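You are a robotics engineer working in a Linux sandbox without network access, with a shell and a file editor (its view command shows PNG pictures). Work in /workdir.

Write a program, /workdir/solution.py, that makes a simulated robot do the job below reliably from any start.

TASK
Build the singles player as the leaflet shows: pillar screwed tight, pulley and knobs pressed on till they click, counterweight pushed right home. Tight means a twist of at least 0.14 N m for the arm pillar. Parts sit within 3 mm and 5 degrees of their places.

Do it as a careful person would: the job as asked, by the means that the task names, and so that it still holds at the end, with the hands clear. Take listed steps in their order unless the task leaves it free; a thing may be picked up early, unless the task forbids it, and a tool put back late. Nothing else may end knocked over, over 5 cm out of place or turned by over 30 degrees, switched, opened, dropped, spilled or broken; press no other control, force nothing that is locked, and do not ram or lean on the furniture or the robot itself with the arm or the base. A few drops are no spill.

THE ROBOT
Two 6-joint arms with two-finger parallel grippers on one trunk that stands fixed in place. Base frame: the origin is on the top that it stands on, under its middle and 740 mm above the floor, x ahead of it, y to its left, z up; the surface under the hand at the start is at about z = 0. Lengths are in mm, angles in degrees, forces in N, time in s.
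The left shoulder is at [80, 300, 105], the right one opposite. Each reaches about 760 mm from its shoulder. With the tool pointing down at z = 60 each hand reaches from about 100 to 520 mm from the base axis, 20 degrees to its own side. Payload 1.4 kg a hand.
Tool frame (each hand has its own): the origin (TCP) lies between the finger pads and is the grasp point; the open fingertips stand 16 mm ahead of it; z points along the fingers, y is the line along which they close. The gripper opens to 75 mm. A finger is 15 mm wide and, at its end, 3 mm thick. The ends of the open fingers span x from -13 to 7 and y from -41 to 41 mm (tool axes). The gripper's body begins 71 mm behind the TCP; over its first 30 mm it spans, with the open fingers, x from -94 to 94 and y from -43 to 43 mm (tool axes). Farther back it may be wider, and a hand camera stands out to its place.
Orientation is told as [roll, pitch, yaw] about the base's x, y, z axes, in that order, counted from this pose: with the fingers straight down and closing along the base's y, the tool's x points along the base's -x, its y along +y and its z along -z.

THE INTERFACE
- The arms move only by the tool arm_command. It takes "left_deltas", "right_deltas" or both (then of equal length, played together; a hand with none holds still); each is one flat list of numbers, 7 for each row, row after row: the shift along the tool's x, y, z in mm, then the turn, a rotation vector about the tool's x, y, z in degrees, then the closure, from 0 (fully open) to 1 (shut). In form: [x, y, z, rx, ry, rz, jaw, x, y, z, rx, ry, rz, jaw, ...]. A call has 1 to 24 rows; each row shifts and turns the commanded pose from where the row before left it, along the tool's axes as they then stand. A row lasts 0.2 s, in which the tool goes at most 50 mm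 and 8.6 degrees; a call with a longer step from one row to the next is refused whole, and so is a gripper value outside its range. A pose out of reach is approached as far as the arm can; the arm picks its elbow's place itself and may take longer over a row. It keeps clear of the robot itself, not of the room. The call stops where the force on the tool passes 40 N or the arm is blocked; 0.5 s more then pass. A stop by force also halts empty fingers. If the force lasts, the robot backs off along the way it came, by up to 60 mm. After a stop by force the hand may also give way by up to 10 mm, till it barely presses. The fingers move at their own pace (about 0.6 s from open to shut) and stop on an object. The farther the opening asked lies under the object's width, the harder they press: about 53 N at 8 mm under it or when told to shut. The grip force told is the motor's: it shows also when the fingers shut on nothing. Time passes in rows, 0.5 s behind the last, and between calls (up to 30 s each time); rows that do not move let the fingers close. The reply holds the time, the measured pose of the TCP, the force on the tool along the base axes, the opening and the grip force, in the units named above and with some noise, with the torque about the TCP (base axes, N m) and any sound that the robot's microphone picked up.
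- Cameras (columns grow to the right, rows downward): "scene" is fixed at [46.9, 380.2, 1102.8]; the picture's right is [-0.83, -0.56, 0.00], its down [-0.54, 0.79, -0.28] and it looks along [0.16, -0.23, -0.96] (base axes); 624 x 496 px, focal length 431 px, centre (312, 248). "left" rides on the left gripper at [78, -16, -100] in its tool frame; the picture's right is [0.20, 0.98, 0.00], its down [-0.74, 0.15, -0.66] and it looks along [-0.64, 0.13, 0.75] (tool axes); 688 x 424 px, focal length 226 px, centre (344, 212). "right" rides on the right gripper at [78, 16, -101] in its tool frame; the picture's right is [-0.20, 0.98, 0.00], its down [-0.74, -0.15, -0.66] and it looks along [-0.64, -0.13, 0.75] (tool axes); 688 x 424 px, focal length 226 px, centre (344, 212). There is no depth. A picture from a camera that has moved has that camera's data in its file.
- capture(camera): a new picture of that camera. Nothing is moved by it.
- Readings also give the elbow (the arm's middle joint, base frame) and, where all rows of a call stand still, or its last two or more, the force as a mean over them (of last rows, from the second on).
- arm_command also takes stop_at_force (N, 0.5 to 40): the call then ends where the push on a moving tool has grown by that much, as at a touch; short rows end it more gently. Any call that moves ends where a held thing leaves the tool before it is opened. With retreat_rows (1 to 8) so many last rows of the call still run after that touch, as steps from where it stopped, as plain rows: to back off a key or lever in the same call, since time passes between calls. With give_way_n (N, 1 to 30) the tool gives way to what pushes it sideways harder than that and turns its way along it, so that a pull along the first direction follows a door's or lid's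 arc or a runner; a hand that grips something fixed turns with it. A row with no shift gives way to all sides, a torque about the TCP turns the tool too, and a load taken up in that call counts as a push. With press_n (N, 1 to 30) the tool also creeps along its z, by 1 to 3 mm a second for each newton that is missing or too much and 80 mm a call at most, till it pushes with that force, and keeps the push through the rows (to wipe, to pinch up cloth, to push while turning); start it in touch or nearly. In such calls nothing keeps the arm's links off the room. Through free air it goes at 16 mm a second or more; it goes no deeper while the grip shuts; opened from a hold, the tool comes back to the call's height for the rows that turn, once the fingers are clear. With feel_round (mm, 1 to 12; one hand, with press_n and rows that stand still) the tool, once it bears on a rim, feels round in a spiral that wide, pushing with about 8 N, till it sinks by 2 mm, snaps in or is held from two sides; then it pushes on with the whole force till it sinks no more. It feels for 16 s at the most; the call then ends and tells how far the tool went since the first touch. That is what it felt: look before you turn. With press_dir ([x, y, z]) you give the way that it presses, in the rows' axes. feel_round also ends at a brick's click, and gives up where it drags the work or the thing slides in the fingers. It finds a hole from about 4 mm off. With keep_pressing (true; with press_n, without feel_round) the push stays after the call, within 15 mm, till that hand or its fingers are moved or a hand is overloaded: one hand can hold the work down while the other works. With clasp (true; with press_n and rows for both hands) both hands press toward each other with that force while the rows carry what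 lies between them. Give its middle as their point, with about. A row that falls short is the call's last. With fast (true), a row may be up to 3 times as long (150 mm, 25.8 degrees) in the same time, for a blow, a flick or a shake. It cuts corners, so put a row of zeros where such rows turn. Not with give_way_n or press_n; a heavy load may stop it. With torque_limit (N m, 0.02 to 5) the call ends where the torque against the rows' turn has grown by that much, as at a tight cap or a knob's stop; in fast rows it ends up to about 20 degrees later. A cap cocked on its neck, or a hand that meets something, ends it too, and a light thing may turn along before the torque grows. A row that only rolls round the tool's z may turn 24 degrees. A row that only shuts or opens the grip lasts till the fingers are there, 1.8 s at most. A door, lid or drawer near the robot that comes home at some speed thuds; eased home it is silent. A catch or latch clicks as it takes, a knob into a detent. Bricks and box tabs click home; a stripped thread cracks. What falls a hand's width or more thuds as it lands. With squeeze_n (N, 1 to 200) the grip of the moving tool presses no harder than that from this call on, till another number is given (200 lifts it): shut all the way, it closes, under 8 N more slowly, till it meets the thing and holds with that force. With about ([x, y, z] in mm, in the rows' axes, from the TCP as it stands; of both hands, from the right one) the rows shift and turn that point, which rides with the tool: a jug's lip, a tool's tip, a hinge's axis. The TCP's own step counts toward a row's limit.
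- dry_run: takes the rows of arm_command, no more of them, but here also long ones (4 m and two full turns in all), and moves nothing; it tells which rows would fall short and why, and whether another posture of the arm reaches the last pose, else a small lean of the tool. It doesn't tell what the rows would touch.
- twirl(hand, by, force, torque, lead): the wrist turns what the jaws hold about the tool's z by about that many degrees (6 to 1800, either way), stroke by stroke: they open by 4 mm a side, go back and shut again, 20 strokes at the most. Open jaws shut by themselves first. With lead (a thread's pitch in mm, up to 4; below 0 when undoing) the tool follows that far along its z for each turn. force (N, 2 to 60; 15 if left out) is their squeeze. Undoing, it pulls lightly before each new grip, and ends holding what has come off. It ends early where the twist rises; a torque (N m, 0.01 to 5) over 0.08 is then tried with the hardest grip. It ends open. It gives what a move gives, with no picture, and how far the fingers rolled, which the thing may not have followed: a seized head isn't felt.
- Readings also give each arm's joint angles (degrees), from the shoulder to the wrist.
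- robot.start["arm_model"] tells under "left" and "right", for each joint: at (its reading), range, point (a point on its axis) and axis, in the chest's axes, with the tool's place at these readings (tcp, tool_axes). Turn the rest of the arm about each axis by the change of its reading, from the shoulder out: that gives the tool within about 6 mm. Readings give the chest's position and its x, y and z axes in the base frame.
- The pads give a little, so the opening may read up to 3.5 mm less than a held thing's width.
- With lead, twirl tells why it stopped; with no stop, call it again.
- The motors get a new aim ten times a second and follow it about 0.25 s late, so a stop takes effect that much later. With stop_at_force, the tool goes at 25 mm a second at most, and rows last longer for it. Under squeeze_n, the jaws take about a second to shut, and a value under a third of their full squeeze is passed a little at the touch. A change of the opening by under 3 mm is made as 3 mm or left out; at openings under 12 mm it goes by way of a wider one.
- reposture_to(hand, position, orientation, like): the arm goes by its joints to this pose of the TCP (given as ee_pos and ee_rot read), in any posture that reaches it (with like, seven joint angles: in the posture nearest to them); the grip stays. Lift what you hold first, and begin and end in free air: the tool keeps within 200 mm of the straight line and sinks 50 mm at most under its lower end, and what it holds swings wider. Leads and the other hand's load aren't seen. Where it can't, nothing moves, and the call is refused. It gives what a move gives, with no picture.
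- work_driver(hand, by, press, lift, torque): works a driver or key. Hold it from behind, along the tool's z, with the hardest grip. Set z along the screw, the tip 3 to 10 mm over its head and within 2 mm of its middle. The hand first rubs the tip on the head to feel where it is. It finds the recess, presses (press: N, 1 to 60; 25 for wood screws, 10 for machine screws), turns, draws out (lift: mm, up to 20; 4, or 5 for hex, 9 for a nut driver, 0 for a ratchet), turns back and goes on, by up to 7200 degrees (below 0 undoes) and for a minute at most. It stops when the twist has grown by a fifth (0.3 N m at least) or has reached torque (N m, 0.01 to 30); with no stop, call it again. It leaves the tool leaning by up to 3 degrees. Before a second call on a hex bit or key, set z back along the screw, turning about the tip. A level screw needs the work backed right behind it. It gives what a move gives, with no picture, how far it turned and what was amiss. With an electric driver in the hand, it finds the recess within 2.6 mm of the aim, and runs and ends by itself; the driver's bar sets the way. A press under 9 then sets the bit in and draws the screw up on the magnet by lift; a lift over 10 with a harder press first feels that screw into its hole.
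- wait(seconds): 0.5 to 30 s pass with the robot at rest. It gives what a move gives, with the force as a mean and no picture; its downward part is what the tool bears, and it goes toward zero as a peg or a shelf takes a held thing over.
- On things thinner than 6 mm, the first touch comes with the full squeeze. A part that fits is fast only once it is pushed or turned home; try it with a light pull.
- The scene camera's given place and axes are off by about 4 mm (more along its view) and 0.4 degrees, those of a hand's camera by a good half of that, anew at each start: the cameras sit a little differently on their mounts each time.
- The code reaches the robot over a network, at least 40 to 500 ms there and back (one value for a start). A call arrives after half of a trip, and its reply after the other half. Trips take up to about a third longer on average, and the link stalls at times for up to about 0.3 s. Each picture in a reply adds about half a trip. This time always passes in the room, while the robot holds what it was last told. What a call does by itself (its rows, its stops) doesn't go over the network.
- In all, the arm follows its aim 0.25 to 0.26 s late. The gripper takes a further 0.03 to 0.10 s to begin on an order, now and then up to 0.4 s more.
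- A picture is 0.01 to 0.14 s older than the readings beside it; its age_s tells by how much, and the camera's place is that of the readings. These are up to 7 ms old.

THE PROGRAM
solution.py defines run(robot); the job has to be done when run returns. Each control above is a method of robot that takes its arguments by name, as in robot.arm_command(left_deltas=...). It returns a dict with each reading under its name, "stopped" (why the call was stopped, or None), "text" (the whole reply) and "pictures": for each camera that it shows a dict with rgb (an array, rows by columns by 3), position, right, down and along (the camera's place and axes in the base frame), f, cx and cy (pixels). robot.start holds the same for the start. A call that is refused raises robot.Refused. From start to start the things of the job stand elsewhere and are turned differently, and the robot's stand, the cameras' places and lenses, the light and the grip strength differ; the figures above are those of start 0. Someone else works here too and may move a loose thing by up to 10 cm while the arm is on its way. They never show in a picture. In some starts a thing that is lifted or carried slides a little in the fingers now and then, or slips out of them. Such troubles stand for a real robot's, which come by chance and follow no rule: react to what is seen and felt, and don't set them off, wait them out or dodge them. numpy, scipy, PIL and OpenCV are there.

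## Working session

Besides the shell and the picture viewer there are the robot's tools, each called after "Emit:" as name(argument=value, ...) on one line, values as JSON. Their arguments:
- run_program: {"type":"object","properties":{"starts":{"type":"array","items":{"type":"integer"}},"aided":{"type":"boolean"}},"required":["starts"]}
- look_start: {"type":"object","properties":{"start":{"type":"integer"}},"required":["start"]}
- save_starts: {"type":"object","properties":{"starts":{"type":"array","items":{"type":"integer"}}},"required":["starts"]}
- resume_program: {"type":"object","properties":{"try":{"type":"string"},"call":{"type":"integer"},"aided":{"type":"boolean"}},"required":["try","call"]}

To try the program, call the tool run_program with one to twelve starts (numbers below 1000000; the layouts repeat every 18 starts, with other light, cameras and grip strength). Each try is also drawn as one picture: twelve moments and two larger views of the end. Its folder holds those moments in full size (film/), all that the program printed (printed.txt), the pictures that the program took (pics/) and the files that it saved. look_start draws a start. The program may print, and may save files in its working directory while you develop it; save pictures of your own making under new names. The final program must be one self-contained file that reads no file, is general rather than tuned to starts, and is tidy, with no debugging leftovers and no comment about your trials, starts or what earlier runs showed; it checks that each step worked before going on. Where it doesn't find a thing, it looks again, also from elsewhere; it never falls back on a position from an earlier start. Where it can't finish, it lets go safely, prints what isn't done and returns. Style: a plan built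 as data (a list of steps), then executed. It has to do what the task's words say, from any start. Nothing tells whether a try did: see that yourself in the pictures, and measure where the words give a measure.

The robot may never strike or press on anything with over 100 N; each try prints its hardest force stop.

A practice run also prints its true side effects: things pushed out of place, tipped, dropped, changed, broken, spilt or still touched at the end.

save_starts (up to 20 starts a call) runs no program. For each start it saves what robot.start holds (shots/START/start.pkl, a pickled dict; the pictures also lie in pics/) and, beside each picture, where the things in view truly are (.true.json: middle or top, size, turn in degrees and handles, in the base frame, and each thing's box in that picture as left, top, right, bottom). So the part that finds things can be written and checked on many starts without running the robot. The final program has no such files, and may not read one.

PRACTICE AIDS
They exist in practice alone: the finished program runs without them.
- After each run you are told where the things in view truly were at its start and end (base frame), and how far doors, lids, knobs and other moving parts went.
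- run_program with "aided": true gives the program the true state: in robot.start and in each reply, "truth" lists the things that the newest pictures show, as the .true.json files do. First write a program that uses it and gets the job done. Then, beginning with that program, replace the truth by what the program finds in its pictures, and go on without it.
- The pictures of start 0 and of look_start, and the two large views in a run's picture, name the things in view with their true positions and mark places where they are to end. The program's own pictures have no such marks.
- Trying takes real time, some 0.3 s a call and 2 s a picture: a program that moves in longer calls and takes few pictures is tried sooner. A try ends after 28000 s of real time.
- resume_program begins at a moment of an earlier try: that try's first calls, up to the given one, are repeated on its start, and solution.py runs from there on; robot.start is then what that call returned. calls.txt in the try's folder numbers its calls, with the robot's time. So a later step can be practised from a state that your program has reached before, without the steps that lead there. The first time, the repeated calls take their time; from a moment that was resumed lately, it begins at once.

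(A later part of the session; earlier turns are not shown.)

Emit:
run_program(starts=[46,47,48,49,50,51,52,53,54,55,56,57], aided=true)

```text
start 46: the program ran to its end; ended at 1334 s after 1376 calls; force stops 0; side effects: none; picture: runs/022_start46/film.png
truly, at the start (base frame, mm): walnut plinth middle [306.0, 195.0, 51.0], turned -164.0 degrees; brass bearing middle [217.0, 371.0, 13.0], turned 16.0 degrees; platter hub middle [92.0, 477.0, 10.0], turned -178.0 degrees; idler wheel middle [185.0, -129.0, 13.0], turned -118.0 degrees; spoked platter middle [467.0, 504.0, 13.0], turned -105.0 degrees; singles adapter middle [245.0, -43.0, 15.0], turned 63.0 degrees; arm rest middle [450.0, -185.0, 32.0], turned -90.0 degrees; tone arm middle [418.0, -30.0, 19.0], turned -91.0 degrees; counterweight middle [355.0, -115.0, 23.0], turned -90.0 degrees; arm pillar middle [426.0, -127.0, 21.0], turned 60.0 degrees; speed knob middle [331.0, -230.0, 17.0], turned 41.0 degrees; volume knob middle [315.0, -185.0, 17.0], turned -90.0 degrees; blue work mat middle [355.0, 160.0, 7.0], turned -90.0 degrees; singles player leaflet middle [644.0, 153.0, 133.0], turned -90.0 degrees
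truly, at the end (base frame, mm): walnut plinth middle [306.0, 195.0, 51.0], turned -164.0 degrees; platter hub middle [344.0, 200.0, 66.0], turned 78.0 degrees; idler wheel middle [382.0, 180.0, 55.0], turned -132.0 degrees; spoked platter middle [344.0, 200.0, 71.0], turned -74.0 degrees; singles adapter middle [344.0, 201.0, 83.0], turned 108.0 degrees; arm rest middle [206.0, 225.0, 59.0], turned 13.0 degrees; tone arm middle [418.0, -30.0, 19.0], turned -91.0 degrees; counterweight middle [355.0, -115.0, 23.0], turned -90.0 degrees; motor pulley middle [405.0, 167.0, 56.0], turned 106.0 degrees; arm pillar middle [226.0, 112.0, 75.0], turned -163.0 degrees; speed knob middle [390.0, 309.0, 56.0], turned 58.0 degrees; volume knob middle [240.0, 263.0, 56.0], turned -89.0 degrees; blue work mat middle [355.0, 160.0, 7.0], turned -90.0 degrees
T 169 pulley the motor pulley is not where it was
T 363 pillar the arm pillar is not in its place
T 568 rest the arm rest is not in its place
T 831 rest there is no way to bring the arm rest to its seat
T 875 rest no hand can get at the arm rest
T 933 rest no hand can get at the arm rest
FAILED arm rest no hand can get at the arm rest
LEFT OUT tone arm
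LEFT OUT counterweight
calls 1376 pictures 126 wall 3618 cpu 134 sim 1333.8

start 47: the program ran to its end; ended at 939 s after 789 calls; force stops 0; side effects: none; picture: runs/022_start47/film.png
truly, at the start (base frame, mm): walnut plinth middle [344.0, -262.0, 51.0], turned 169.0 degrees; brass bearing middle [68.0, -163.0, 5.0], turned 46.0 degrees; platter hub middle [260.0, 70.0, 18.0], turned -91.0 degrees; idler wheel middle [92.0, -507.0, 9.0], turned 12.0 degrees; spoked platter middle [424.0, 109.0, 13.0], turned 100.0 degrees; singles adapter middle [246.0, -558.0, 15.0], turned 66.0 degrees; arm rest middle [452.0, -570.0, 32.0], turned -90.0 degrees; tone arm middle [361.0, -424.0, 19.0], turned -90.0 degrees; counterweight middle [358.0, -499.0, 23.0], turned -90.0 degrees; motor pulley middle [210.0, 79.0, 16.0], turned 103.0 degrees; arm pillar middle [420.0, -485.0, 21.0], turned -73.0 degrees; speed knob middle [395.0, -623.0, 17.0], turned 48.0 degrees; volume knob middle [317.0, -569.0, 17.0], turned -90.0 degrees; blue work mat middle [360.0, -224.0, 7.0], turned -90.0 degrees
truly, at the end (base frame, mm): walnut plinth middle [345.0, -262.0, 51.0], turned 169.0 degrees; brass bearing middle [381.0, -273.0, 51.0], turned -96.0 degrees; platter hub middle [381.0, -273.0, 66.0], turned -147.0 degrees; spoked platter middle [381.0, -273.0, 71.0], turned 79.0 degrees; singles adapter middle [381.0, -274.0, 83.0], turned 114.0 degrees; arm rest middle [252.0, -212.0, 70.0], turned -11.0 degrees; tone arm middle [242.0, -243.0, 89.0], turned 169.0 degrees; counterweight middle [231.0, -325.0, 90.0], turned 169.0 degrees; motor pulley middle [420.0, -331.0, 56.0], turned 33.0 degrees; arm pillar middle [236.0, -300.0, 75.0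], turned -128.0 degrees; speed knob middle [470.0, -198.0, 56.0], turned 118.0 degrees; volume knob middle [316.0, -171.0, 56.0], turned -27.0 degrees; blue work mat middle [360.0, -224.0, 7.0], turned -90.0 degrees
T 147 bearing the right arm was stopped on its way
calls 789 pictures 104 wall 3063 cpu 65 sim 938.9

start 48: the program ran to its end; ended at 1228 s after 864 calls; force stops 0; side effects: none; picture: runs/022_start48/film.png
truly, at the start (base frame, mm): walnut plinth middle [340.0, 160.0, 51.0], turned -90.0 degrees; brass bearing middle [212.0, 358.0, 13.0], turned 37.0 degrees; platter hub middle [214.0, 434.0, 18.0], turned 106.0 degrees; idler wheel middle [136.0, -60.0, 9.0], turned 37.0 degrees; spoked platter middle [423.0, 462.0, 13.0], turned 87.0 degrees; singles adapter middle [121.0, 206.0, 7.0], turned -19.0 degrees; arm rest middle [450.0, -185.0, 32.0], turned -90.0 degrees; tone arm middle [491.0, 103.0, 19.0], turned 179.0 degrees; counterweight middle [355.0, -115.0, 23.0], turned -90.0 degrees; motor pulley middle [267.0, 529.0, 16.0], turned -126.0 degrees; arm pillar middle [429.0, -66.0, 21.0], turned -131.0 degrees; speed knob middle [392.0, -223.0, 17.0], turned 83.0 degrees; volume knob middle [329.0, -240.0, 17.0], turned 126.0 degrees; blue work mat middle [355.0, 160.0, 7.0], turned -90.0 degrees; singles player leaflet middle [636.0, 189.0, 133.0], turned -92.0 degrees
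truly, at the end (base frame, mm): walnut plinth middle [341.0, 161.0, 51.0], turned -90.0 degrees; platter hub middle [346.0, 198.0, 66.0], turned 46.0 degrees; idler wheel middle [376.0, 230.0, 55.0], turned 129.0 degrees; spoked platter middle [346.0, 199.0, 71.0], turned 90.0 degrees; singles adapter middle [346.0, 198.0, 83.0], turned -18.0 degrees; arm rest middle [309.0, 61.0, 70.0], turned -91.0 degrees; tone arm middle [341.0, 57.0, 89.0], turned -91.0 degrees; counterweight middle [423.0, 60.0, 90.0], turned -91.0 degrees; arm pillar middle [399.0, 60.0, 75.0], turned -65.0 degrees; speed knob middle [255.0, 273.0, 56.0], turned 171.0 degrees; volume knob middle [257.0, 116.0, 56.0], turned 126.0 degrees; blue work mat middle [355.0, 160.0, 7.0], turned -90.0 degrees
calls 864 pictures 106 wall 3787 cpu 102 sim 1227.6

start 49: the program ran to its end; ended at 2152 s after 1332 calls; force stops 0; side effects: none; picture: runs/022_start49/film.png
truly, at the start (base frame, mm): walnut plinth middle [357.0, 252.0, 51.0], turned -11.0 degrees; brass bearing middle [205.0, 551.0, 13.0], turned -81.0 degrees; platter hub middle [139.0, 441.0, 10.0], turned 37.0 degrees; idler wheel middle [206.0, -48.0, 17.0], turned -10.0 degrees; spoked platter middle [368.0, 565.0, 13.0], turned 89.0 degrees; singles adapter middle [152.0, 73.0, 7.0], turned -145.0 degrees; arm rest middle [451.0, -89.0, 32.0], turned -90.0 degrees; tone arm middle [359.0, 56.0, 19.0], turned -90.0 degrees; motor pulley middle [54.0, 543.0, 8.0], turned 23.0 degrees; arm pillar middle [479.0, -46.0, 21.0], turned 91.0 degrees; speed knob middle [416.0, -89.0, 17.0], turned 135.0 degrees; volume knob middle [316.0, -89.0, 17.0], turned -90.0 degrees; blue work mat middle [355.0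, 256.0, 7.0], turned -90.0 degrees; singles player leaflet middle [636.0, 270.0, 133.0], turned -88.0 degrees
truly, at the end (base frame, mm): walnut plinth middle [355.0, 316.0, 51.0], turned -32.0 degrees; platter hub middle [325.0, 341.0, 66.0], turned -65.0 degrees; idler wheel middle [315.0, 383.0, 55.0], turned -15.0 degrees; spoked platter middle [333.0, 346.0, 78.0], turned -9.0 degrees; singles adapter middle [159.0, 77.0, 7.0], turned -131.0 degrees; arm rest middle [269.0, 100.0, 14.0], turned 116.0 degrees; tone arm middle [359.0, 56.0, 19.0], turned -90.0 degrees; counterweight middle [356.0, -19.0, 23.0], turned -90.0 degrees; arm pillar middle [470.0, 312.0, 79.0], turned -147.0 degrees; speed knob middle [416.0, -89.0, 17.0], turned 135.0 degrees; volume knob middle [316.0, -89.0, 17.0], turned -90.0 degrees; blue work mat middle [356.0, 256.0, 7.0], turned -90.0 degrees
T 255 platter the left arm was stopped on its way
T 258 platter the spoked platter is not in its place
T 345 platter the spoked platter is nowhere to be seen
T 436 platter the spoked platter is nowhere to be seen
FAILED spoked platter 
T 459 adapter the plinth is not where it was
T 547 adapter the plinth is not where it was
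FAILED singles adapter 
FAILED arm pillar 
FAILED arm rest the left arm cannot reach there
Stopped, as held. Not fitted: spoked platter, singles adapter, arm pillar, arm rest, tone arm, counterweight, volume knob, speed knob.
calls 1332 pictures 232 wall 5041 cpu 300 sim 2152.1

start 50: the program ran to its end; ended at 1264 s after 680 calls; force stops 0; side effects: none; picture: runs/022_start50/film.png
truly, at the start (base frame, mm): walnut plinth middle [372.0, 258.0, 51.0], turned -169.0 degrees; brass bearing middle [192.0, 426.0, 10.0], turned -20.0 degrees; platter hub middle [235.0, 559.0, 18.0], turned 52.0 degrees; idler wheel middle [216.0, -102.0, 17.0], turned 156.0 degrees; spoked platter middle [409.0, 607.0, 13.0], turned 64.0 degrees; singles adapter middle [151.0, -14.0, 7.0], turned -118.0 degrees; arm rest middle [450.0, -85.0, 32.0], turned -90.0 degrees; tone arm middle [358.0, 61.0, 19.0], turned -90.0 degrees; counterweight middle [355.0, -15.0, 23.0], turned -90.0 degrees; motor pulley middle [64.0, 516.0, 8.0], turned -17.0 degrees; arm pillar middle [419.0, 3.0, 21.0], turned -43.0 degrees; speed knob middle [387.0, -100.0, 17.0], turned 12.0 degrees; volume knob middle [310.0, -116.0, 17.0], turned 82.0 degrees; blue work mat middle [355.0, 260.0, 7.0], turned -90.0 degrees; singles player leaflet middle [635.0, 260.0, 133.0], turned -90.0 degrees
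truly, at the end (base frame, mm): walnut plinth middle [373.0, 258.0, 51.0], turned -170.0 degrees; platter hub middle [411.0, 260.0, 66.0], turned -12.0 degrees; idler wheel middle [447.0, 236.0, 55.0], turned -163.0 degrees; spoked platter middle [410.0, 260.0, 71.0], turned 12.0 degrees; singles adapter middle [412.0, 260.0, 83.0], turned -42.0 degrees; arm rest middle [269.0, 272.0, 70.0], turned 11.0 degrees; tone arm middle [270.0, 238.0, 89.0], turned -169.0 degrees; counterweight middle [289.0, 158.0, 90.0], turned -169.0 degrees; arm pillar middle [285.0, 183.0, 75.0], turned -127.0 degrees; speed knob middle [467.0, 363.0, 56.0], turned 83.0 degrees; volume knob middle [313.0, 332.0, 56.0], turned 154.0 degrees; blue work mat middle [356.0, 260.0, 7.0], turned -90.0 degrees
calls 680 pictures 107 wall 3831 cpu 75 sim 1263.5

start 51: the program ran to its end; ended at 1095 s after 902 calls; force stops 0; side effects: none; picture: runs/022_start51/film.png
truly, at the start (base frame, mm): walnut plinth middle [370.0, 135.0, 51.0], turned 0.0 degrees; brass bearing middle [207.0, 278.0, 13.0], turned -3.0 degrees; platter hub middle [251.0, 387.0, 18.0], turned -176.0 degrees; idler wheel middle [228.0, -154.0, 17.0], turned 100.0 degrees; spoked platter middle [468.0, 530.0, 13.0], turned 149.0 degrees; singles adapter middle [111.0, 138.0, 7.0], turned -62.0 degrees; arm rest middle [455.0, -163.0, 32.0], turned -90.0 degrees; tone arm middle [313.0, -20.0, 19.0], turned -96.0 degrees; counterweight middle [360.0, -93.0, 23.0], turned -90.0 degrees; motor pulley middle [104.0, 459.0, 8.0], turned -18.0 degrees; arm pillar middle [469.0, -120.0, 21.0], turned 120.0 degrees; speed knob middle [386.0, -134.0, 17.0], turned -135.0 degrees; volume knob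 middle [340.0, -217.0, 17.0], turned 124.0 degrees; blue work mat middle [361.0, 182.0, 7.0], turned -90.0 degrees; singles player leaflet middle [643.0, 50.0, 133.0], turned -91.0 degrees
truly, at the end (base frame, mm): walnut plinth middle [370.0, 135.0, 51.0], turned 0.0 degrees; platter hub middle [332.0, 140.0, 66.0], turned 123.0 degrees; idler wheel middle [300.0, 170.0, 55.0], turned 146.0 degrees; spoked platter middle [332.0, 140.0, 71.0], turned 88.0 degrees; singles adapter middle [332.0, 140.0, 83.0], turned -31.0 degrees; arm rest middle [471.0, 104.0, 70.0], turned 1.0 degrees; tone arm middle [476.0, 137.0, 89.0], turned 1.0 degrees; counterweight middle [469.0, 219.0, 90.0], turned 1.0 degrees; arm pillar middle [469.0, 194.0, 75.0], turned 4.0 degrees; speed knob middle [258.0, 48.0, 56.0], turned -105.0 degrees; volume knob middle [415.0, 51.0, 56.0], turned -175.0 degrees; blue work mat middle [361.0, 182.0, 7.0], turned -90.0 degrees
T 81 bearing no hand can get at the brass bearing
T 156 hub the platter hub is not where it was
T 289 platter the spoked platter did not come up
calls 902 pictures 121 wall 3260 cpu 87 sim 1095.2

start 52: the program ran to its end; ended at 1064 s after 708 calls; force stops 0; side effects: none; picture: runs/022_start52/film.png
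truly, at the start (base frame, mm): walnut plinth middle [340.0, 260.0, 51.0], turned -90.0 degrees; brass bearing middle [127.0, 432.0, 5.0], turned -51.0 degrees; platter hub middle [181.0, 326.0, 15.0], turned 108.0 degrees; idler wheel middle [121.0, 108.0, 9.0], turned 153.0 degrees; spoked platter middle [415.0, 609.0, 13.0], turned 52.0 degrees; singles adapter middle [208.0, 30.0, 15.0], turned -113.0 degrees; arm rest middle [450.0, -85.0, 32.0], turned -90.0 degrees; tone arm middle [358.0, 61.0, 19.0], turned -90.0 degrees; motor pulley middle [76.0, 494.0, 8.0], turned -102.0 degrees; arm pillar middle [482.0, -6.0, 21.0], turned -19.0 degrees; speed knob middle [400.0, -126.0, 17.0], turned -78.0 degrees; volume knob middle [337.0, -115.0, 17.0], turned -59.0 degrees; blue work mat middle [355.0, 260.0, 7.0], turned -90.0 degrees; singles player leaflet middle [632.0, 252.0, 133.0], turned -92.0 degrees
truly, at the end (base frame, mm): walnut plinth middle [340.0, 261.0, 51.0], turned -90.0 degrees; platter hub middle [345.0, 298.0, 66.0], turned 142.0 degrees; idler wheel middle [376.0, 329.0, 55.0], turned -117.0 degrees; spoked platter middle [344.0, 298.0, 71.0], turned 0.0 degrees; singles adapter middle [345.0, 299.0, 83.0], turned -53.0 degrees; arm rest middle [309.0, 160.0, 70.0], turned -90.0 degrees; tone arm middle [341.0, 156.0, 89.0], turned -90.0 degrees; counterweight middle [423.0, 161.0, 90.0], turned -90.0 degrees; arm pillar middle [398.0, 161.0, 75.0], turned -11.0 degrees; speed knob middle [254.0, 372.0, 56.0], turned -63.0 degrees; volume knob middle [256.0, 215.0, 56.0], turned -28.0 degrees; blue work mat middle [355.0, 260.0, 7.0], turned -90.0 degrees
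T 156 hub the left arm was stopped on its way
calls 708 pictures 107 wall 3289 cpu 79 sim 1063.6

start 53: the program ran to its end; ended at 1172 s after 671 calls; force stops 0; side effects: none; picture: runs/022_start53/film.png
truly, at the start (base frame, mm): walnut plinth middle [290.0, 110.0, 51.0], turned -90.0 degrees; brass bearing middle [88.0, 48.0, 5.0], turned 43.0 degrees; platter hub middle [169.0, 387.0, 18.0], turned -38.0 degrees; idler wheel middle [59.0, -99.0, 9.0], turned 146.0 degrees; spoked platter middle [337.0, 413.0, 13.0], turned 159.0 degrees; singles adapter middle [102.0, -25.0, 7.0], turned 95.0 degrees; arm rest middle [400.0, -235.0, 32.0], turned -90.0 degrees; tone arm middle [308.0, -89.0, 19.0], turned -90.0 degrees; counterweight middle [305.0, -165.0, 23.0], turned -90.0 degrees; arm pillar middle [407.0, -144.0, 21.0], turned 63.0 degrees; speed knob middle [351.0, -210.0, 17.0], turned -90.0 degrees; volume knob middle [283.0, -270.0, 17.0], turned -136.0 degrees; blue work mat middle [305.0, 110.0, 7.0], turned -90.0 degrees; singles player leaflet middle [583.0, 135.0, 133.0], turned -92.0 degrees
truly, at the end (base frame, mm): walnut plinth middle [290.0, 110.0, 51.0], turned -90.0 degrees; platter hub middle [295.0, 148.0, 66.0], turned -127.0 degrees; idler wheel middle [326.0, 179.0, 55.0], turned -171.0 degrees; spoked platter middle [295.0, 149.0, 71.0], turned -179.0 degrees; singles adapter middle [295.0, 148.0, 83.0], turned 146.0 degrees; arm rest middle [258.0, 10.0, 70.0], turned -90.0 degrees; tone arm middle [291.0, 6.0, 89.0], turned -90.0 degrees; motor pulley middle [344.0, 197.0, 56.0], turned -95.0 degrees; arm pillar middle [348.0, 10.0, 75.0], turned -59.0 degrees; speed knob middle [204.0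, 222.0, 56.0], turned 3.0 degrees
calls 671 pictures 98 wall 3490 cpu 64 sim 1171.4

start 54: the program ran to its end; ended at 1111 s after 613 calls; force stops 0; side effects: none; picture: runs/022_start54/film.png
truly, at the start (base frame, mm): walnut plinth middle [340.0, 160.0, 51.0], turned -90.0 degrees; brass bearing middle [196.0, 175.0, 11.0], turned 63.0 degrees; platter hub middle [140.0, 534.0, 10.0], turned -26.0 degrees; idler wheel middle [207.0, -134.0, 17.0], turned 159.0 degrees; spoked platter middle [418.0, 526.0, 13.0], turned 24.0 degrees; arm rest middle [450.0, -185.0, 32.0], turned -90.0 degrees; tone arm middle [358.0, -39.0, 19.0], turned -90.0 degrees; counterweight middle [355.0, -115.0, 23.0], turned -90.0 degrees; motor pulley middle [190.0, 457.0, 8.0], turned -87.0 degrees; arm pillar middle [492.0, -108.0, 21.0], turned 32.0 degrees; speed knob middle [337.0, -229.0, 17.0], turned -25.0 degrees; volume knob middle [287.0, -237.0, 17.0], turned 62.0 degrees; blue work mat middle [355.0, 160.0, 7.0], turned -90.0 degrees; singles player leaflet middle [644.0, 170.0, 133.0], turned -90.0 degrees
truly, at the end (base frame, mm): walnut plinth middle [340.0, 160.0, 51.0], turned -90.0 degrees; platter hub middle [345.0, 198.0, 66.0], turned -100.0 degrees; idler wheel middle [376.0, 229.0, 55.0], turned -98.0 degrees; spoked platter middle [345.0, 198.0, 71.0], turned 0.0 degrees; singles adapter middle [346.0, 198.0, 83.0], turned -15.0 degrees; arm rest middle [309.0, 60.0, 70.0], turned -89.0 degrees; tone arm middle [341.0, 56.0, 89.0], turned -90.0 degrees; counterweight middle [424.0, 60.0, 90.0], turned -90.0 degrees; arm pillar middle [398.0, 60.0, 75.0], turned -58.0 degrees; speed knob middle [254.0, 272.0, 56.0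], turned -25.0 degrees; volume knob middle [256.0, 115.0, 56.0], turned 152.0 degrees; blue work mat middle [355.0, 160.0, 7.0], turned -90.0 degrees
calls 613 pictures 103 wall 3430 cpu 67 sim 1111.0

start 55: the program ran to its end; ended at 1380 s after 866 calls; force stops 0; side effects: none; picture: runs/022_start55/film.png
truly, at the start (base frame, mm): walnut plinth middle [360.0, 252.0, 51.0], turned 10.0 degrees; brass bearing middle [112.0, 415.0, 5.0], turned -161.0 degrees; platter hub middle [148.0, 536.0, 10.0], turned 19.0 degrees; idler wheel middle [146.0, -56.0, 9.0], turned -134.0 degrees; spoked platter middle [393.0, 615.0, 13.0], turned 178.0 degrees; singles adapter middle [236.0, -54.0, 15.0], turned 39.0 degrees; arm rest middle [450.0, -85.0, 32.0], turned -90.0 degrees; tone arm middle [358.0, 61.0, 19.0], turned -90.0 degrees; counterweight middle [355.0, -15.0, 23.0], turned -90.0 degrees; motor pulley middle [269.0, 595.0, 16.0], turned -109.0 degrees; arm pillar middle [491.0, 22.0, 21.0], turned 170.0 degrees; speed knob middle [387.0, -129.0, 17.0], turned -100.0 degrees; volume knob middle [338.0, -107.0, 17.0], turned 48.0 degrees; blue work mat middle [355.0, 260.0, 7.0], turned -90.0 degrees; singles player leaflet middle [639.0, 277.0, 133.0], turned -90.0 degrees
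truly, at the end (base frame, mm): walnut plinth middle [360.0, 252.0, 51.0], turned 10.0 degrees; platter hub middle [322.0, 251.0, 66.0], turned -61.0 degrees; idler wheel middle [286.0, 276.0, 55.0], turned -79.0 degrees; spoked platter middle [322.0, 250.0, 71.0], turned 97.0 degrees; singles adapter middle [322.0, 250.0, 83.0], turned 94.0 degrees; arm rest middle [464.0, 237.0, 70.0], turned 10.0 degrees; tone arm middle [463.0, 271.0, 89.0], turned 10.0 degrees; counterweight middle [445.0, 351.0, 90.0], turned 10.0 degrees; arm pillar middle [449.0, 326.0, 75.0], turned -136.0 degrees; speed knob middle [264.0, 149.0, 57.0], turned -74.0 degrees; volume knob middle [419.0, 177.0, 56.0], turned 89.0 degrees; blue work mat middle [355.0, 260.0, 7.0], turned -90.0 degrees
T 101 bearing the brass bearing is not where it was
T 511 pillar the arm pillar did not come up
calls 866 pictures 120 wall 3810 cpu 106 sim 1379.7

start 56: the program ran to its end; ended at 1603 s after 1034 calls; force stops 0; side effects: none; picture: runs/022_start56/film.png
truly, at the start (base frame, mm): walnut plinth middle [290.0, -190.0, 51.0], turned -90.0 degrees; brass bearing middle [64.0, 72.0, 5.0], turned -5.0 degrees; platter hub middle [40.0, -159.0, 10.0], turned 174.0 degrees; idler wheel middle [182.0, -450.0, 17.0], turned -2.0 degrees; spoked platter middle [340.0, 103.0, 13.0], turned -54.0 degrees; singles adapter middle [-28.0, -349.0, 7.0], turned 111.0 degrees; arm rest middle [400.0, -535.0, 32.0], turned -90.0 degrees; tone arm middle [308.0, -389.0, 19.0], turned -90.0 degrees; counterweight middle [305.0, -465.0, 23.0], turned -90.0 degrees; motor pulley middle [157.0, 124.0, 16.0], turned -91.0 degrees; arm pillar middle [451.0, -459.0, 21.0], turned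 -139.0 degrees; speed knob middle [359.0, -527.0, 17.0], turned -34.0 degrees; volume knob middle [269.0, -518.0, 17.0], turned 19.0 degrees
truly, at the end (base frame, mm): walnut plinth middle [290.0, -190.0, 51.0], turned -90.0 degrees; platter hub middle [295.0, -152.0, 66.0], turned 56.0 degrees; idler wheel middle [326.0, -121.0, 55.0], turned 72.0 degrees; spoked platter middle [295.0, -153.0, 71.0], turned -90.0 degrees; singles adapter middle [295.0, -152.0, 83.0], turned 36.0 degrees; arm rest middle [258.0, -290.0, 70.0], turned -90.0 degrees; tone arm middle [291.0, -294.0, 89.0], turned -90.0 degrees; counterweight middle [373.0, -290.0, 90.0], turned -90.0 degrees; motor pulley middle [344.0, -103.0, 56.0], turned -130.0 degrees; arm pillar middle [348.0, -290.0, 75.0], turned -112.0 degrees; speed knob middle [204.0, -78.0, 56.0], turned 33.0 degrees; volume knob middle [206.0, -235.0, 55.0], turned 76.0 degrees; blue work mat middle [305.0, -190.0, 7.0], turned -90.0 degrees
T 243 pulley the motor pulley is not where it was
calls 1034 pictures 129 wall 4535 cpu 103 sim 1603.1

start 57: the program ran to its end; ended at 2281 s after 1246 calls; force stops 0; side effects: none; picture: runs/022_start57/film.png
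truly, at the start (base frame, mm): walnut plinth middle [277.0, 135.0, 51.0], turned 167.0 degrees; brass bearing middle [141.0, 356.0, 10.0], turned -169.0 degrees; platter hub middle [216.0, 367.0, 18.0], turned -124.0 degrees; idler wheel middle [220.0, -204.0, 17.0], turned 6.0 degrees; spoked platter middle [401.0, 446.0, 13.0], turned -70.0 degrees; singles adapter middle [162.0, -80.0, 15.0], turned 154.0 degrees; arm rest middle [400.0, -235.0, 32.0], turned -90.0 degrees; tone arm middle [308.0, -89.0, 19.0], turned -90.0 degrees; counterweight middle [305.0, -165.0, 23.0], turned -90.0 degrees; motor pulley middle [138.0, 464.0, 8.0], turned 88.0 degrees; arm pillar middle [447.0, -153.0, 21.0], turned 72.0 degrees; speed knob middle [424.0, -271.0, 17.0], turned -89.0 degrees; volume knob middle [286.0, -288.0, 17.0], turned 103.0 degrees; blue work mat middle [305.0, 110.0, 7.0], turned -90.0 degrees; singles player leaflet middle [582.0, 97.0, 133.0], turned -89.0 degrees
truly, at the end (base frame, mm): walnut plinth middle [278.0, 134.0, 51.0], turned 167.0 degrees; platter hub middle [313.0, 121.0, 56.0], turned 148.0 degrees; idler wheel middle [336.0, 83.0, 55.0], turned 142.0 degrees; spoked platter middle [313.0, 121.0, 64.0], turned -104.0 degrees; singles adapter middle [368.0, 299.0, 15.0], turned 174.0 degrees; arm rest middle [188.0, 189.0, 70.0], turned -15.0 degrees; tone arm middle [308.0, -90.0, 19.0], turned -90.0 degrees; counterweight middle [305.0, -166.0, 23.0], turned -90.0 degrees; arm pillar middle [167.0, 101.0, 75.0], turned -15.0 degrees; speed knob middle [424.0, -271.0, 17.0], turned -89.0 degrees; volume knob middle [254.0, 226.0, 56.0], turned 106.0 degrees; blue work mat middle [306.0, 109.0, 7.0], turned -90.0 degrees
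T 81 bearing no hand can get at the brass bearing
T 91 bearing no hand can get at the brass bearing
T 100 bearing no hand can get at the brass bearing
T 112 bearing no hand can get at the brass bearing
FAILED brass bearing no hand can get at the brass bearing
T 601 adapter the singles adapter does not go on
FAILED singles adapter 
T 894 rest the plinth is not where it was
FAILED arm rest 
LEFT OUT tone arm
LEFT OUT counterweight
LEFT OUT speed knob
calls 1246 pictures 179 wall 5446 cpu 155 sim 2280.8
```

```bash
cd /workdir; for s in 46 47 48 49 50 51 52 53 54 55 56 57; do echo -n "$s: "; python3 - <<EOF
import re
L=open('runs/022_start$s/log.txt').read().split('== checkpoint')[1:]
o=[]
for b in L:
    ts=re.findall(r'\[\d+ t(\d+)\]',b);n=len(re.findall(r'\] enter',b));g=len(re.findall(r'\] grasp',b))
    nm=re.search(r'(?:plan|TROUBLE|find) (\S+ \S+)',b)
    o.append(f"{nm[1].split()[-1][:4] if nm else '-'} {int(ts[-1])-int(ts[0]) if ts else 0}s g{g}e{n}")
print(*o,sep=' | ')
EOF
done; sed -n '/built 9/,$p' runs/022_start54/log.txt | cut -c1-200; cat runs/022_start54/printed.txt | tail -5
```

```text
46: bear 84s g1e1 | hub 43s g1e1 | pull 86s g1e1 | whee 50s g1e1 | plat 31s g1e1 | adap 37s g1e1 | pill 319s g2e2 | rest 384s g1e1 | - 0s g0e0 | - 0s g0e0 | knob 44s g1e1 | knob 40s g1e1
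47: bear 92s g1e1 | hub 43s g1e1 | pull 42s g1e1 | whee 37s g1e1 | plat 31s g1e1 | adap 34s g1e1 | pill 220s g2e1 | rest 34s g1e1 | arm 38s g1e1 | righ 56s g1e1 | knob 44s g1e1 | knob 50s g1e1
48: bear 105s g1e1 | hub 40s g1e1 | pull 39s g1e1 | whee 63s g1e1 | plat 49s g1e1 | adap 36s g1e1 | pill 293s g2e1 | rest 64s g1e1 | arm 69s g1e1 | left 59s g1e1 | knob 104s g1e2 | knob 55s g1e1
49: bear 91s g1e1 | hub 43s g1e1 | pull 41s g1e1 | whee 59s g1e1 | plat 574s g1e0 | adap 519s g4e8 | pill 430s g6e1 | rest 66s g1e0
50: bear 73s g1e1 | hub 67s g1e1 | pull 50s g1e1 | whee 66s g1e1 | plat 37s g1e1 | adap 120s g2e2 | pill 240s g1e1 | rest 64s g1e1 | arm 48s g1e1 | left 68s g1e1 | knob 57s g1e1 | knob 105s g1e2
51: bear 113s g1e1 | hub 69s g1e1 | pull 44s g1e1 | whee 36s g1e1 | plat 58s g2e1 | adap 34s g1e1 | pill 292s g3e1 | rest 33s g1e1 | arm 48s g1e1 | left 68s g1e1 | knob 50s g1e1 | knob 36s g1e1
52: bear 80s g1e1 | hub 68s g2e1 | pull 43s g1e1 | whee 39s g1e1 | plat 30s g1e1 | adap 38s g1e1 | pill 271s g2e1 | rest 94s g2e1 | arm 35s g1e1 | left 59s g1e1 | knob 37s g1e1 | knob 45s g1e1
53: bear 104s g1e1 | hub 53s g1e1 | pull 47s g1e1 | whee 65s g1e1 | plat 39s g1e1 | adap 74s g1e1 | pill 251s g1e1 | rest 69s g1e1 | arm 43s g1e1 | righ 76s g1e1 | knob 55s g1e1 | knob 63s g1e1
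54: bear 78s g1e1 | hub 50s g1e1 | pull 47s g1e1 | whee 48s g1e1 | plat 34s g1e1 | adap 64s g1e1 | pill 235s g1e1 | rest 64s g1e1 | arm 90s g1e2 | left 65s g1e1 | knob 53s g1e1 | knob 59s g1e1
55: bear 153s g1e1 | hub 46s g1e1 | pull 45s g1e1 | whee 42s g1e1 | plat 41s g1e1 | adap 42s g1e1 | pill 424s g4e1 | rest 67s g2e1 | arm 45s g1e1 | left 76s g1e1 | knob 54s g1e1 | knob 97s g2e1
56: bear 113s g1e1 | hub 71s g1e1 | pull 116s g1e1 | whee 44s g1e1 | plat 41s g1e1 | adap 122s g2e2 | pill 346s g3e1 | rest 48s g1e1 | arm 38s g1e1 | righ 63s g1e1 | knob 207s g1e5 | knob 136s g2e2
57: bear 111s g0e0 | hub 51s g1e1 | pull 101s g2e1 | whee 56s g1e1 | plat 42s g1e1 | adap 602s g6e13 | pill 344s g2e1 | rest 386s g4e1 | - 0s g0e0 | - 0s g0e0 | knob 292s g3e1 | - 0s g0e0
== checkpoint 496: built 9
[496 t928] plan counterweight left final cost [0.3 0.1] q [ 55.  54.  46.  71. 106.  54.] [ 33.  30.  72.  63. 101.  33.]
[498 t933] study counterweight merit [0.83 0.87] change [ 0.  -0.2  1.3 -0.6  0.   0. ] at [ 357. -116.   23.] 90  TRUE [355.0, -115.0, 23.0] yaw -90.0 tilt 90
[503 t939] grasp left lean 23 width -0.2 miss [-0.5  0.4 -0.9  0.1 -0.1 -0.1]
[505 t942]   held sup 0.88 152 slid [ 0.4  0.4 -0.9  0.   0.   0. ] 
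[507 t946]   held sup 0.91 121 slid [ 0.6  0.4 -1.3  0.   0.   0. ]  TRUE rel[ 0.7  0.  37. ] yaw -90.0 tilt 90
[507 t946]   seat sup [0.8] [-1.2  0.2  0.1  0.2 -0.3 -0.3]
    [511] creep 30.2 True short 29.9 lateral [ 0.1 -0.6  0.4] rot [0.6 1.  0. ]
[512 t951]   held sup 0.91 110 slid [ 0.8  0.4 -1.5  0.   0.   0. ]  TRUE rel[-1.3  0.  29. ] yaw -90.0 tilt 89
[512 t951]   seat sup [0.79] [ 0.5  0.3 -0.5  0.1 -0.1 -0.2]
    [519] creep 23.2 False short 27.8 lateral [-0.5  0.  -1.2] rot [ 0.6  1.3 -0.2]
    [522] push 3.5 short -7.9 miss [ 7.4 -0.2 -3.   0.1  0.5  0.2] f [ 2. -1.  0.] 
[524 t964]   held sup 0.91 67 slid [ 1.1  0.3 -1.8  0.   0.   0. ]  TRUE rel[-0.3  0.   7. ] yaw -90.0 tilt 90
[524 t964]   seat sup [0.79] [ 0.2  0.2 -0.5 -0.1  0.  -0.4]
[524 t964] enter 7.7 of 25.7
[528 t969]   seat sup [0.81] [-0.3  0.7 -0.2 -0.1  0.1 -0.1]
[528 t969] check counterweight merit [0.76 0.78] [ 0.4 -0.1  7.7  0.3 -0.1  0. ] fast False  TRUE rel[-0.3  0.   7. ] yaw -90.0 tilt 90 plinth [340.0, 160.0] -90.0
[530 t975]   seat sup [0.81] [-0.3 -0.3 -0.6 -0.2  0.2 -0.6]
[530 t975] check counterweight merit [0.83 0.81] [-0.3  0.2  7.8  0.1 -0.3  0. ] fast False  TRUE rel[-0.3  0.   7. ] yaw -90.0 tilt 90 plinth [340.0, 160.0] -90.0
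    width 44.5
[540 t993] squeezed True
[541 t993]   seat sup [0.8] [ 1.5  0.  -1.  -0.2  0.3 -0.4]
[541 t993] check counterweight merit [0.78 0.81] [-0.4  0.4  0.7  0.5 -0.1  0. ] fast True  TRUE rel[-1.3  0.   1. ] yaw -90.0 tilt 90 plinth [340.0, 160.0] -90.0
== checkpoint 541: built 10
[542 t993] plan volume knob right final cost [0.  0.1] q [ 17.  -6. 133.  44. 103.  46.] [65. 39. 64. 62. 92.  5.]
[546 t1005] study knob merit [0.85 0.79] change [ 1.5 -0.3  0.   0.   0.   0. ] at [ 289. -238.   17.] 0  TRUE [287.0, -237.0, 17.0] yaw 62.0 tilt 0
[549 t1010] grasp right lean 15 width -1.3 miss [-0.1  0.4  0.7  0.2 -0.1 -0.1]
[551 t1012]   held sup 0.78 99 slid [-0.6 -0.1 -0.6  0.1  4.3  0. ] 
[554 t1020]   held sup 0.79 99 slid [-0.5 -0.1 -0.5  0.1  4.3  0. ]  TRUE rel[-2.   0.1 21. ] yaw 152.0 tilt 0
[554 t1020]   seat sup [0.72] [ 0.3 -0.2  0.5 -0.5 -0.3  0. ]
    [557] creep 14.5 True short 13.4 lateral [ 1.4  0.  -0.5] rot [-0.3  0.8 -0.1]
[558 t1024]   held sup 0.72 99 slid [-0.6 -0.1 -0.5  0.1  4.3  0. ]  TRUE rel[ 1.  -1.9 13. ] yaw 152.0 tilt 3
[558 t1024]   seat sup [0.7] [ 0.5  1.6  1.2 -0.4 -0.3 -0.3]
    [563] creep 7.5 True short 7.3 lateral [ 1.1 -0.3 -0.4] rot [0.  0.6 0.2]
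    [566] push 4 short 0.2 miss [ 2.1  1.1 -0.3 -0.1 -0.1  0. ] f [0. 1. 8.] 
[566 t1034] enter 0.2 of 10
   [571] arm_command : heard: snap
    [571] push 30 short -0.4 miss [ 3.9  3.2  2.1  0.  -0.2 -0.1] f [ 0.  0. 17.] SNAP
[575 t1046]   seat sup [0.71] [ 1.2  1.1  0.  -0.6 -0.4 -0.2]
[575 t1046] check knob merit [0.83 0.79] [ 0.2 -0.4  0.3 -1.5 -1.9  0. ] fast True  TRUE rel[0.  0.1 1. ] yaw 152.0 tilt 0 plinth [340.0, 160.0] -90.0
== checkpoint 575: built 11
[576 t1046] plan speed knob left final cost [0.5 0.4] q [60. 55. 53. 40. 88.  2.] [-12. -23. 139.  55.  53. -66.]
[581 t1064] study knob merit [0.92 0.88] change [-0.5 -3.6  0.   0.   0.   0. ] at [ 337. -234.   17.] 0  TRUE [337.0, -229.0, 17.0] yaw -25.0 tilt 0
[585 t1070] grasp left lean 38 width -1.7 miss [ 0.1  1.1  0.1  0.1  0.1 -0.4]
[587 t1072]   held sup 0.89 71 slid [-0.1  0.2 -1.6  0.   0.   0. ] 
[590 t1080]   held sup 0.87 73 slid [ 0.2  0.  -1.7  0.   0.   0. ]  TRUE rel[-3.8 -0.7 21. ] yaw -25.0 tilt 0
[590 t1080]   seat sup [0.83] [ 0.5  0.9  0.5 -0.1 -0.3  0.1]
    [594] creep 14.5 True short 14.9 lateral [ 0.1  0.1 -0.1] rot [0.3 0.3 0.2]
[595 t1085]   held sup 0.86 73 slid [ 0.3  0.1 -1.7  0.   0.1  0. ]  TRUE rel[-1.8  0.3 15. ] yaw -25.0 tilt 0
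[595 t1085]   seat sup [0.83] [ 1.4  0.6  0.3 -0.1 -0.3 -0.1]
    [602] creep 7.5 True short 6.8 lateral [-0.2  0.3  0.1] rot [1.1 0.3 0. ]
    [604] push 4 short 1.3 miss [-1.3  0.  -0.3  0.1 -0.1 -0.1] f [-3.  2.  9.] 
[604 t1096] enter 1.3 of 10
   [608] arm_command : heard: snap
    [608] push 30 short 1.0 miss [ 1.5  0.4  0.2 -0.4  0.1 -0.4] f [ 1.  1. 16.] SNAP
[612 t1105]   seat sup [0.84] [ 1.8  0.2  0.3 -0.2 -0.2 -0.1]
[612 t1105] check knob merit [0.88 0.81] [ 0.1  0.3 -0.1  0.7 -0.2  0. ] fast True  TRUE rel[0.2 0.3 1. ] yaw -25.0 tilt 0 plinth [340.0, 160.0] -90.0
calls 613 pictures 103 wall 3430 cpu 67 sim 1111.0
```

View /workdir/runs/022_start54/film.png

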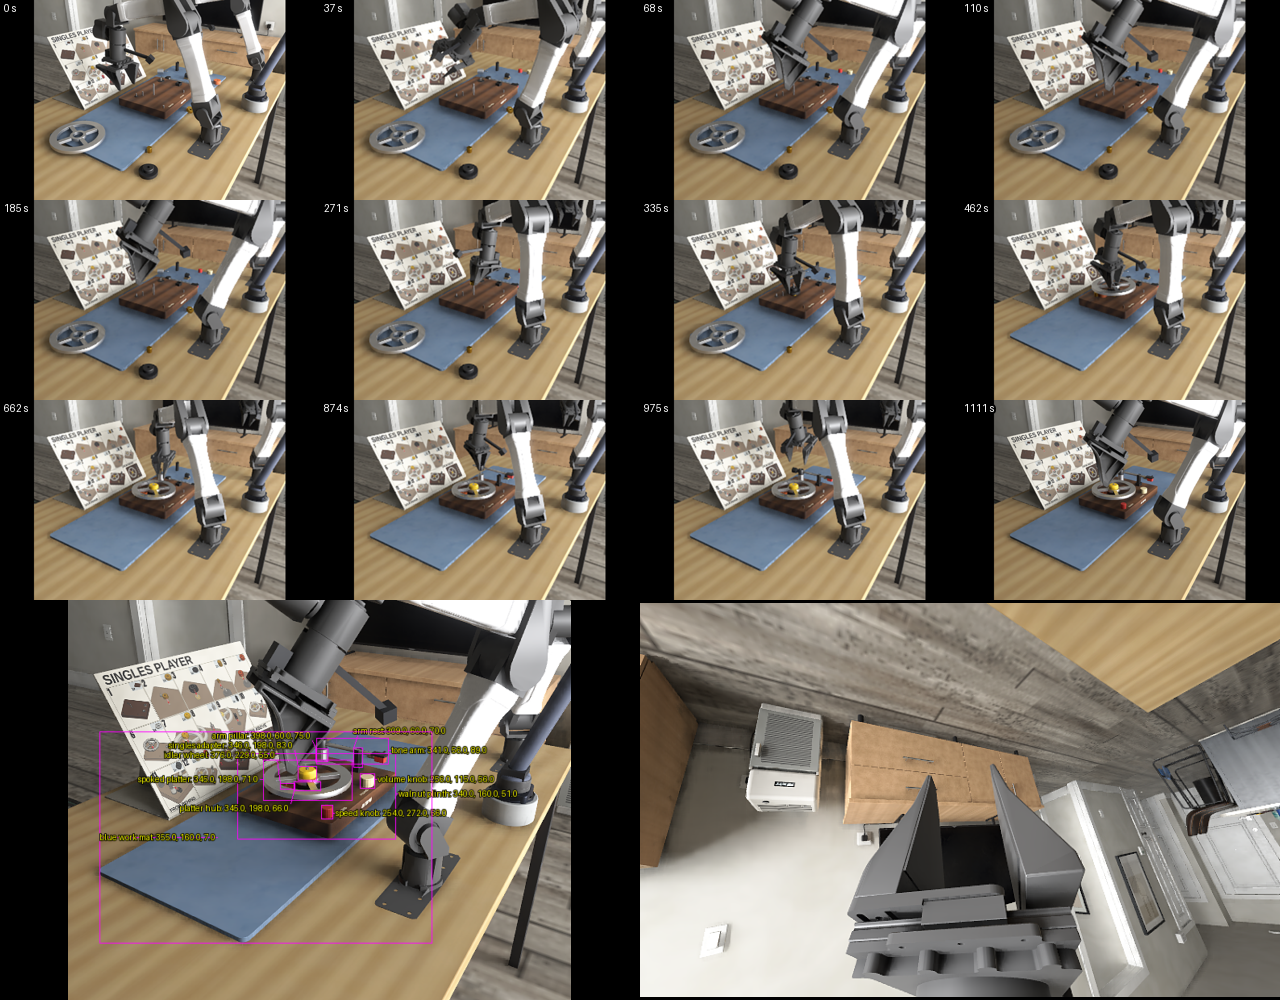

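```bash
cd /workdir; for s in 46 47 48 50 51 52 53 54 55 56; do echo "== $s"; python3 - <<EOF
import re
L=open('runs/022_start$s/log.txt').read().split('== checkpoint')[1:]
o=[]
for i,b in enumerate(L):
    ch=re.findall(r'check (\S+) merit \[([\d.]+).*?\] (\[.*?\]|GONE) fast (\w+)\s+TRUE (.*?) yaw (\S+) tilt (\d+)',b)
    if not ch: continue
    c=ch[-1];o.append(f"{c[0][:4]} {re.sub(' +',' ',c[4][3:])} t{c[6]}"+('*'*len(re.findall('heard: snap',b)))+(' w'+','.join(re.findall(r'    width (\S+)',b)) if 'width 4' in b and c[0][:4]=='coun' else ''))
    if c[0]=='pillar': o.append(' '.join(f"{a}:{float(x):.0f}{y[0]}" for a,x,y in re.findall(r'stroke \d+ 200 (\S+) -> (\S+) (\w+)',b)))
print(*o,sep=' | ')
EOF
done; grep -h "heard" runs/022_*/log.txt | sed 's/.*heard/heard/' | sort | uniq -c
```

```text
== 46
bear [0.2 0.6 0. ] t0 | hub [-0.1 -0.4 0. ] t0 | pull [-0.2 -0.2 0. ] t0* | whee [-0.1 -0.6 0.4] t0 | plat [1.2 0.3 0. ] t0 | adap [ 0.2 0.6 -0.2] t0 | pill [-0.5 -0.6 0. ] t0 | 0.3:10T 0.17:0T | rest [-12.4 -20.3 -10. ] t67 | knob [-0.3 0.5 1. ] t0* | knob [ 0. -0.1 1. ] t0*
== 47
bear [-0.3 -1.4 0. ] t2 | hub [-0.3 -1.4 0. ] t0 | pull [-0.6 -1.2 0. ] t0* | whee [-0.2 -0.5 0.4] t0 | plat [-0.3 -1.4 0. ] t0 | adap [-0.5 -0.4 -0.2] t0 | pill [-0.6 -0.2 0. ] t0 | 0.3:15T 0.17:2T | rest [-0.5 0.5 0. ] t0 | arm [-0.2 0.3 0. ] t0 | coun [-1.4 0. 0.4] t90 w44.6 | knob [-0.2 0.1 1. ] t0* | knob [ 1.7 -0.4 1. ] t0*
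== 48
bear [ 0.1 -0.1 0. ] t0 | hub [ 0.1 -0.1 0. ] t1 | pull [ 0.2 -0.4 0. ] t0* | whee [-0.2 0. 0.4] t0 | plat [0.1 0.9 0. ] t0 | adap [ 0.1 0.9 -0.2] t0 | pill [-0.3 -0.3 0. ] t0 | 0.3:18T 0.17:0T | rest [-1.4 1. 0. ] t0 | arm [-0.9 -0.7 0. ] t0 | coun [-0.3 0. -1. ] t90 w44.7 | knob [-1. 0.1 1. ] t0* | knob [0.2 0.3 1. ] t0*
== 50
bear [0.4 0.2 1. ] t1 | hub [0.4 0.2 0. ] t0 | pull [0. 0.2 0. ] t0* | whee [ 0.4 -0.3 0.4] t0 | plat [1.4 0. 0. ] t0 | adap [-0.6 0.4 -0.2] t0 | pill [-0.6 -1.3 0. ] t0 | 0.3:12T 0.17:2T | rest [-0.8 -0.6 0. ] t0 | arm [-1.9 -0.3 0. ] t0 | coun [ 0.3 0. -0.7] t90 w44.6 | knob [-1.2 0.2 1. ] t0* | knob [ 1.4 -0.8 1. ] t0*
== 51
bear [-0.9 -1.1 0. ] t1 | hub [ 0.1 -0.1 0. ] t0 | pull [-0.8 -1.4 0. ] t0* | whee [-1.2 -1. 0.4] t0 | plat [ 0.1 -0.1 0. ] t0 | adap [ 0.1 -0.1 -0.2] t0 | pill [-1.3 -0.3 0. ] t0 | 0.3:15T 0.17:2T | rest [-0.4 1. 0. ] t0 | arm [-0.9 0.3 0. ] t0 | coun [-1.3 0. 0. ] t90 w44.7 | knob [0. 0.1 1. ] t0* | knob [ 0.2 -0.7 1. ] t0*
== 52
bear [ 0.1 -0.1 0. ] t0 | hub [ 0.1 -0.1 0. ] t0 | pull [ 0.2 -0.4 0. ] t0* | whee [-0.2 0. 0.4] t0 | plat [ 0.1 -1.1 0. ] t0 | adap [ 0.1 -0.1 -0.2] t0 | pill [-0.3 -0.3 0. ] t0 | 0.3:15T 0.17:0T | rest [0.6 1. 0. ] t0 | arm [0.1 0.3 0. ] t0 | coun [-0.3 0. 0. ] t90 w44.5 | knob [1. 0.1 1. ] t0* | knob [1.2 0.3 1. ] t0*
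== 53
bear [ 0.1 -0.1 0. ] t0 | hub [ 0.1 -0.1 0. ] t0 | pull [ 0.2 -0.4 0. ] t0* | whee [-0.2 0. 0.4] t0 | plat [-0.9 -0.1 0. ] t0 | adap [ 0.1 -0.1 -0.2] t0 | pill [-0.3 -0.3 0. ] t0 | 0.3:18T 0.17:0T | rest [-1.4 0. 0. ] t0 | arm [-0.9 0.3 0. ] t0 | coun [-0.3 0. 0. ] t90 w44.7 | knob [0. 0.1 1. ] t0* | knob [0.2 0.3 1. ] t0*
== 54
bear [ 0.1 -0.1 1. ] t2 | hub [ 0.1 -0.1 0. ] t0 | pull [ 0.2 -0.4 0. ] t0* | whee [-0.2 0. 0.4] t0 | plat [ 0.1 -1.1 0. ] t0 | adap [ 0.1 -0.1 -0.2] t0 | pill [-0.3 -0.3 0. ] t0 | 0.3:42F 0.17:2T | rest [-0.4 0. 0. ] t0 | arm [0.1 0.3 0. ] t0 | coun [-1.3 0. 1. ] t90 w44.5 | knob [0. 0.1 1. ] t0* | knob [0.2 0.3 1. ] t0*
== 55
bear [ 0.3 -0.5 0. ] t0 | hub [0.5 0.5 0. ] t0 | pull [0.4 0.5 0. ] t0* | whee [0.1 0.5 0.4] t0 | plat [0.5 0.5 0. ] t0 | adap [ 0.3 -0.5 -0.2] t0 | pill [ 0.2 -0.9 0. ] t0 | 0.3:5T 0.17:2T | rest [-0.6 -0.8 0. ] t0 | arm [ 0.6 -1. 0. ] t0 | coun [ 0.6 0. -0.3] t90 w44.5 | knob [0.1 0. 1. ] t0* | knob [-0.2 1.5 2. ] t0
== 56
bear [ 0.1 -0.1 0. ] t1 | hub [ 0.1 -0.1 0. ] t0 | pull [ 0.2 -0.4 0. ] t0* | whee [-0.2 0. 0.4] t0 | plat [ 1.1 -1.1 0. ] t0 | adap [ 0.1 -0.1 -0.2] t0 | pill [-0.3 -0.3 0. ] t0 | 0.3:8T 0.17:5T | rest [-0.4 0. 0. ] t0 | arm [0.1 0.3 0. ] t0 | coun [-0.3 0. 0. ] t90 w44.6 | knob [0. 0.1 0. ] t0** | knob [0.2 0.3 1. ] t0*
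      1 heard: pop
     27 heard: snap
      2 heard: snap | stopped in row 3 (left hand): it sank and bears again, or is held from two sides; the commanded pose is now the measured one | STOPPED stopped in row 3 (left hand): it sank and bears again, or is held from two sides; the comm
      4 heard: snap | stopped in row 3 (right hand): it sank and bears again, or is held from two sides; the commanded pose is now the measured one | STOPPED stopped in row 3 (right hand): it sank and bears again, or is held from two sides; the com
```

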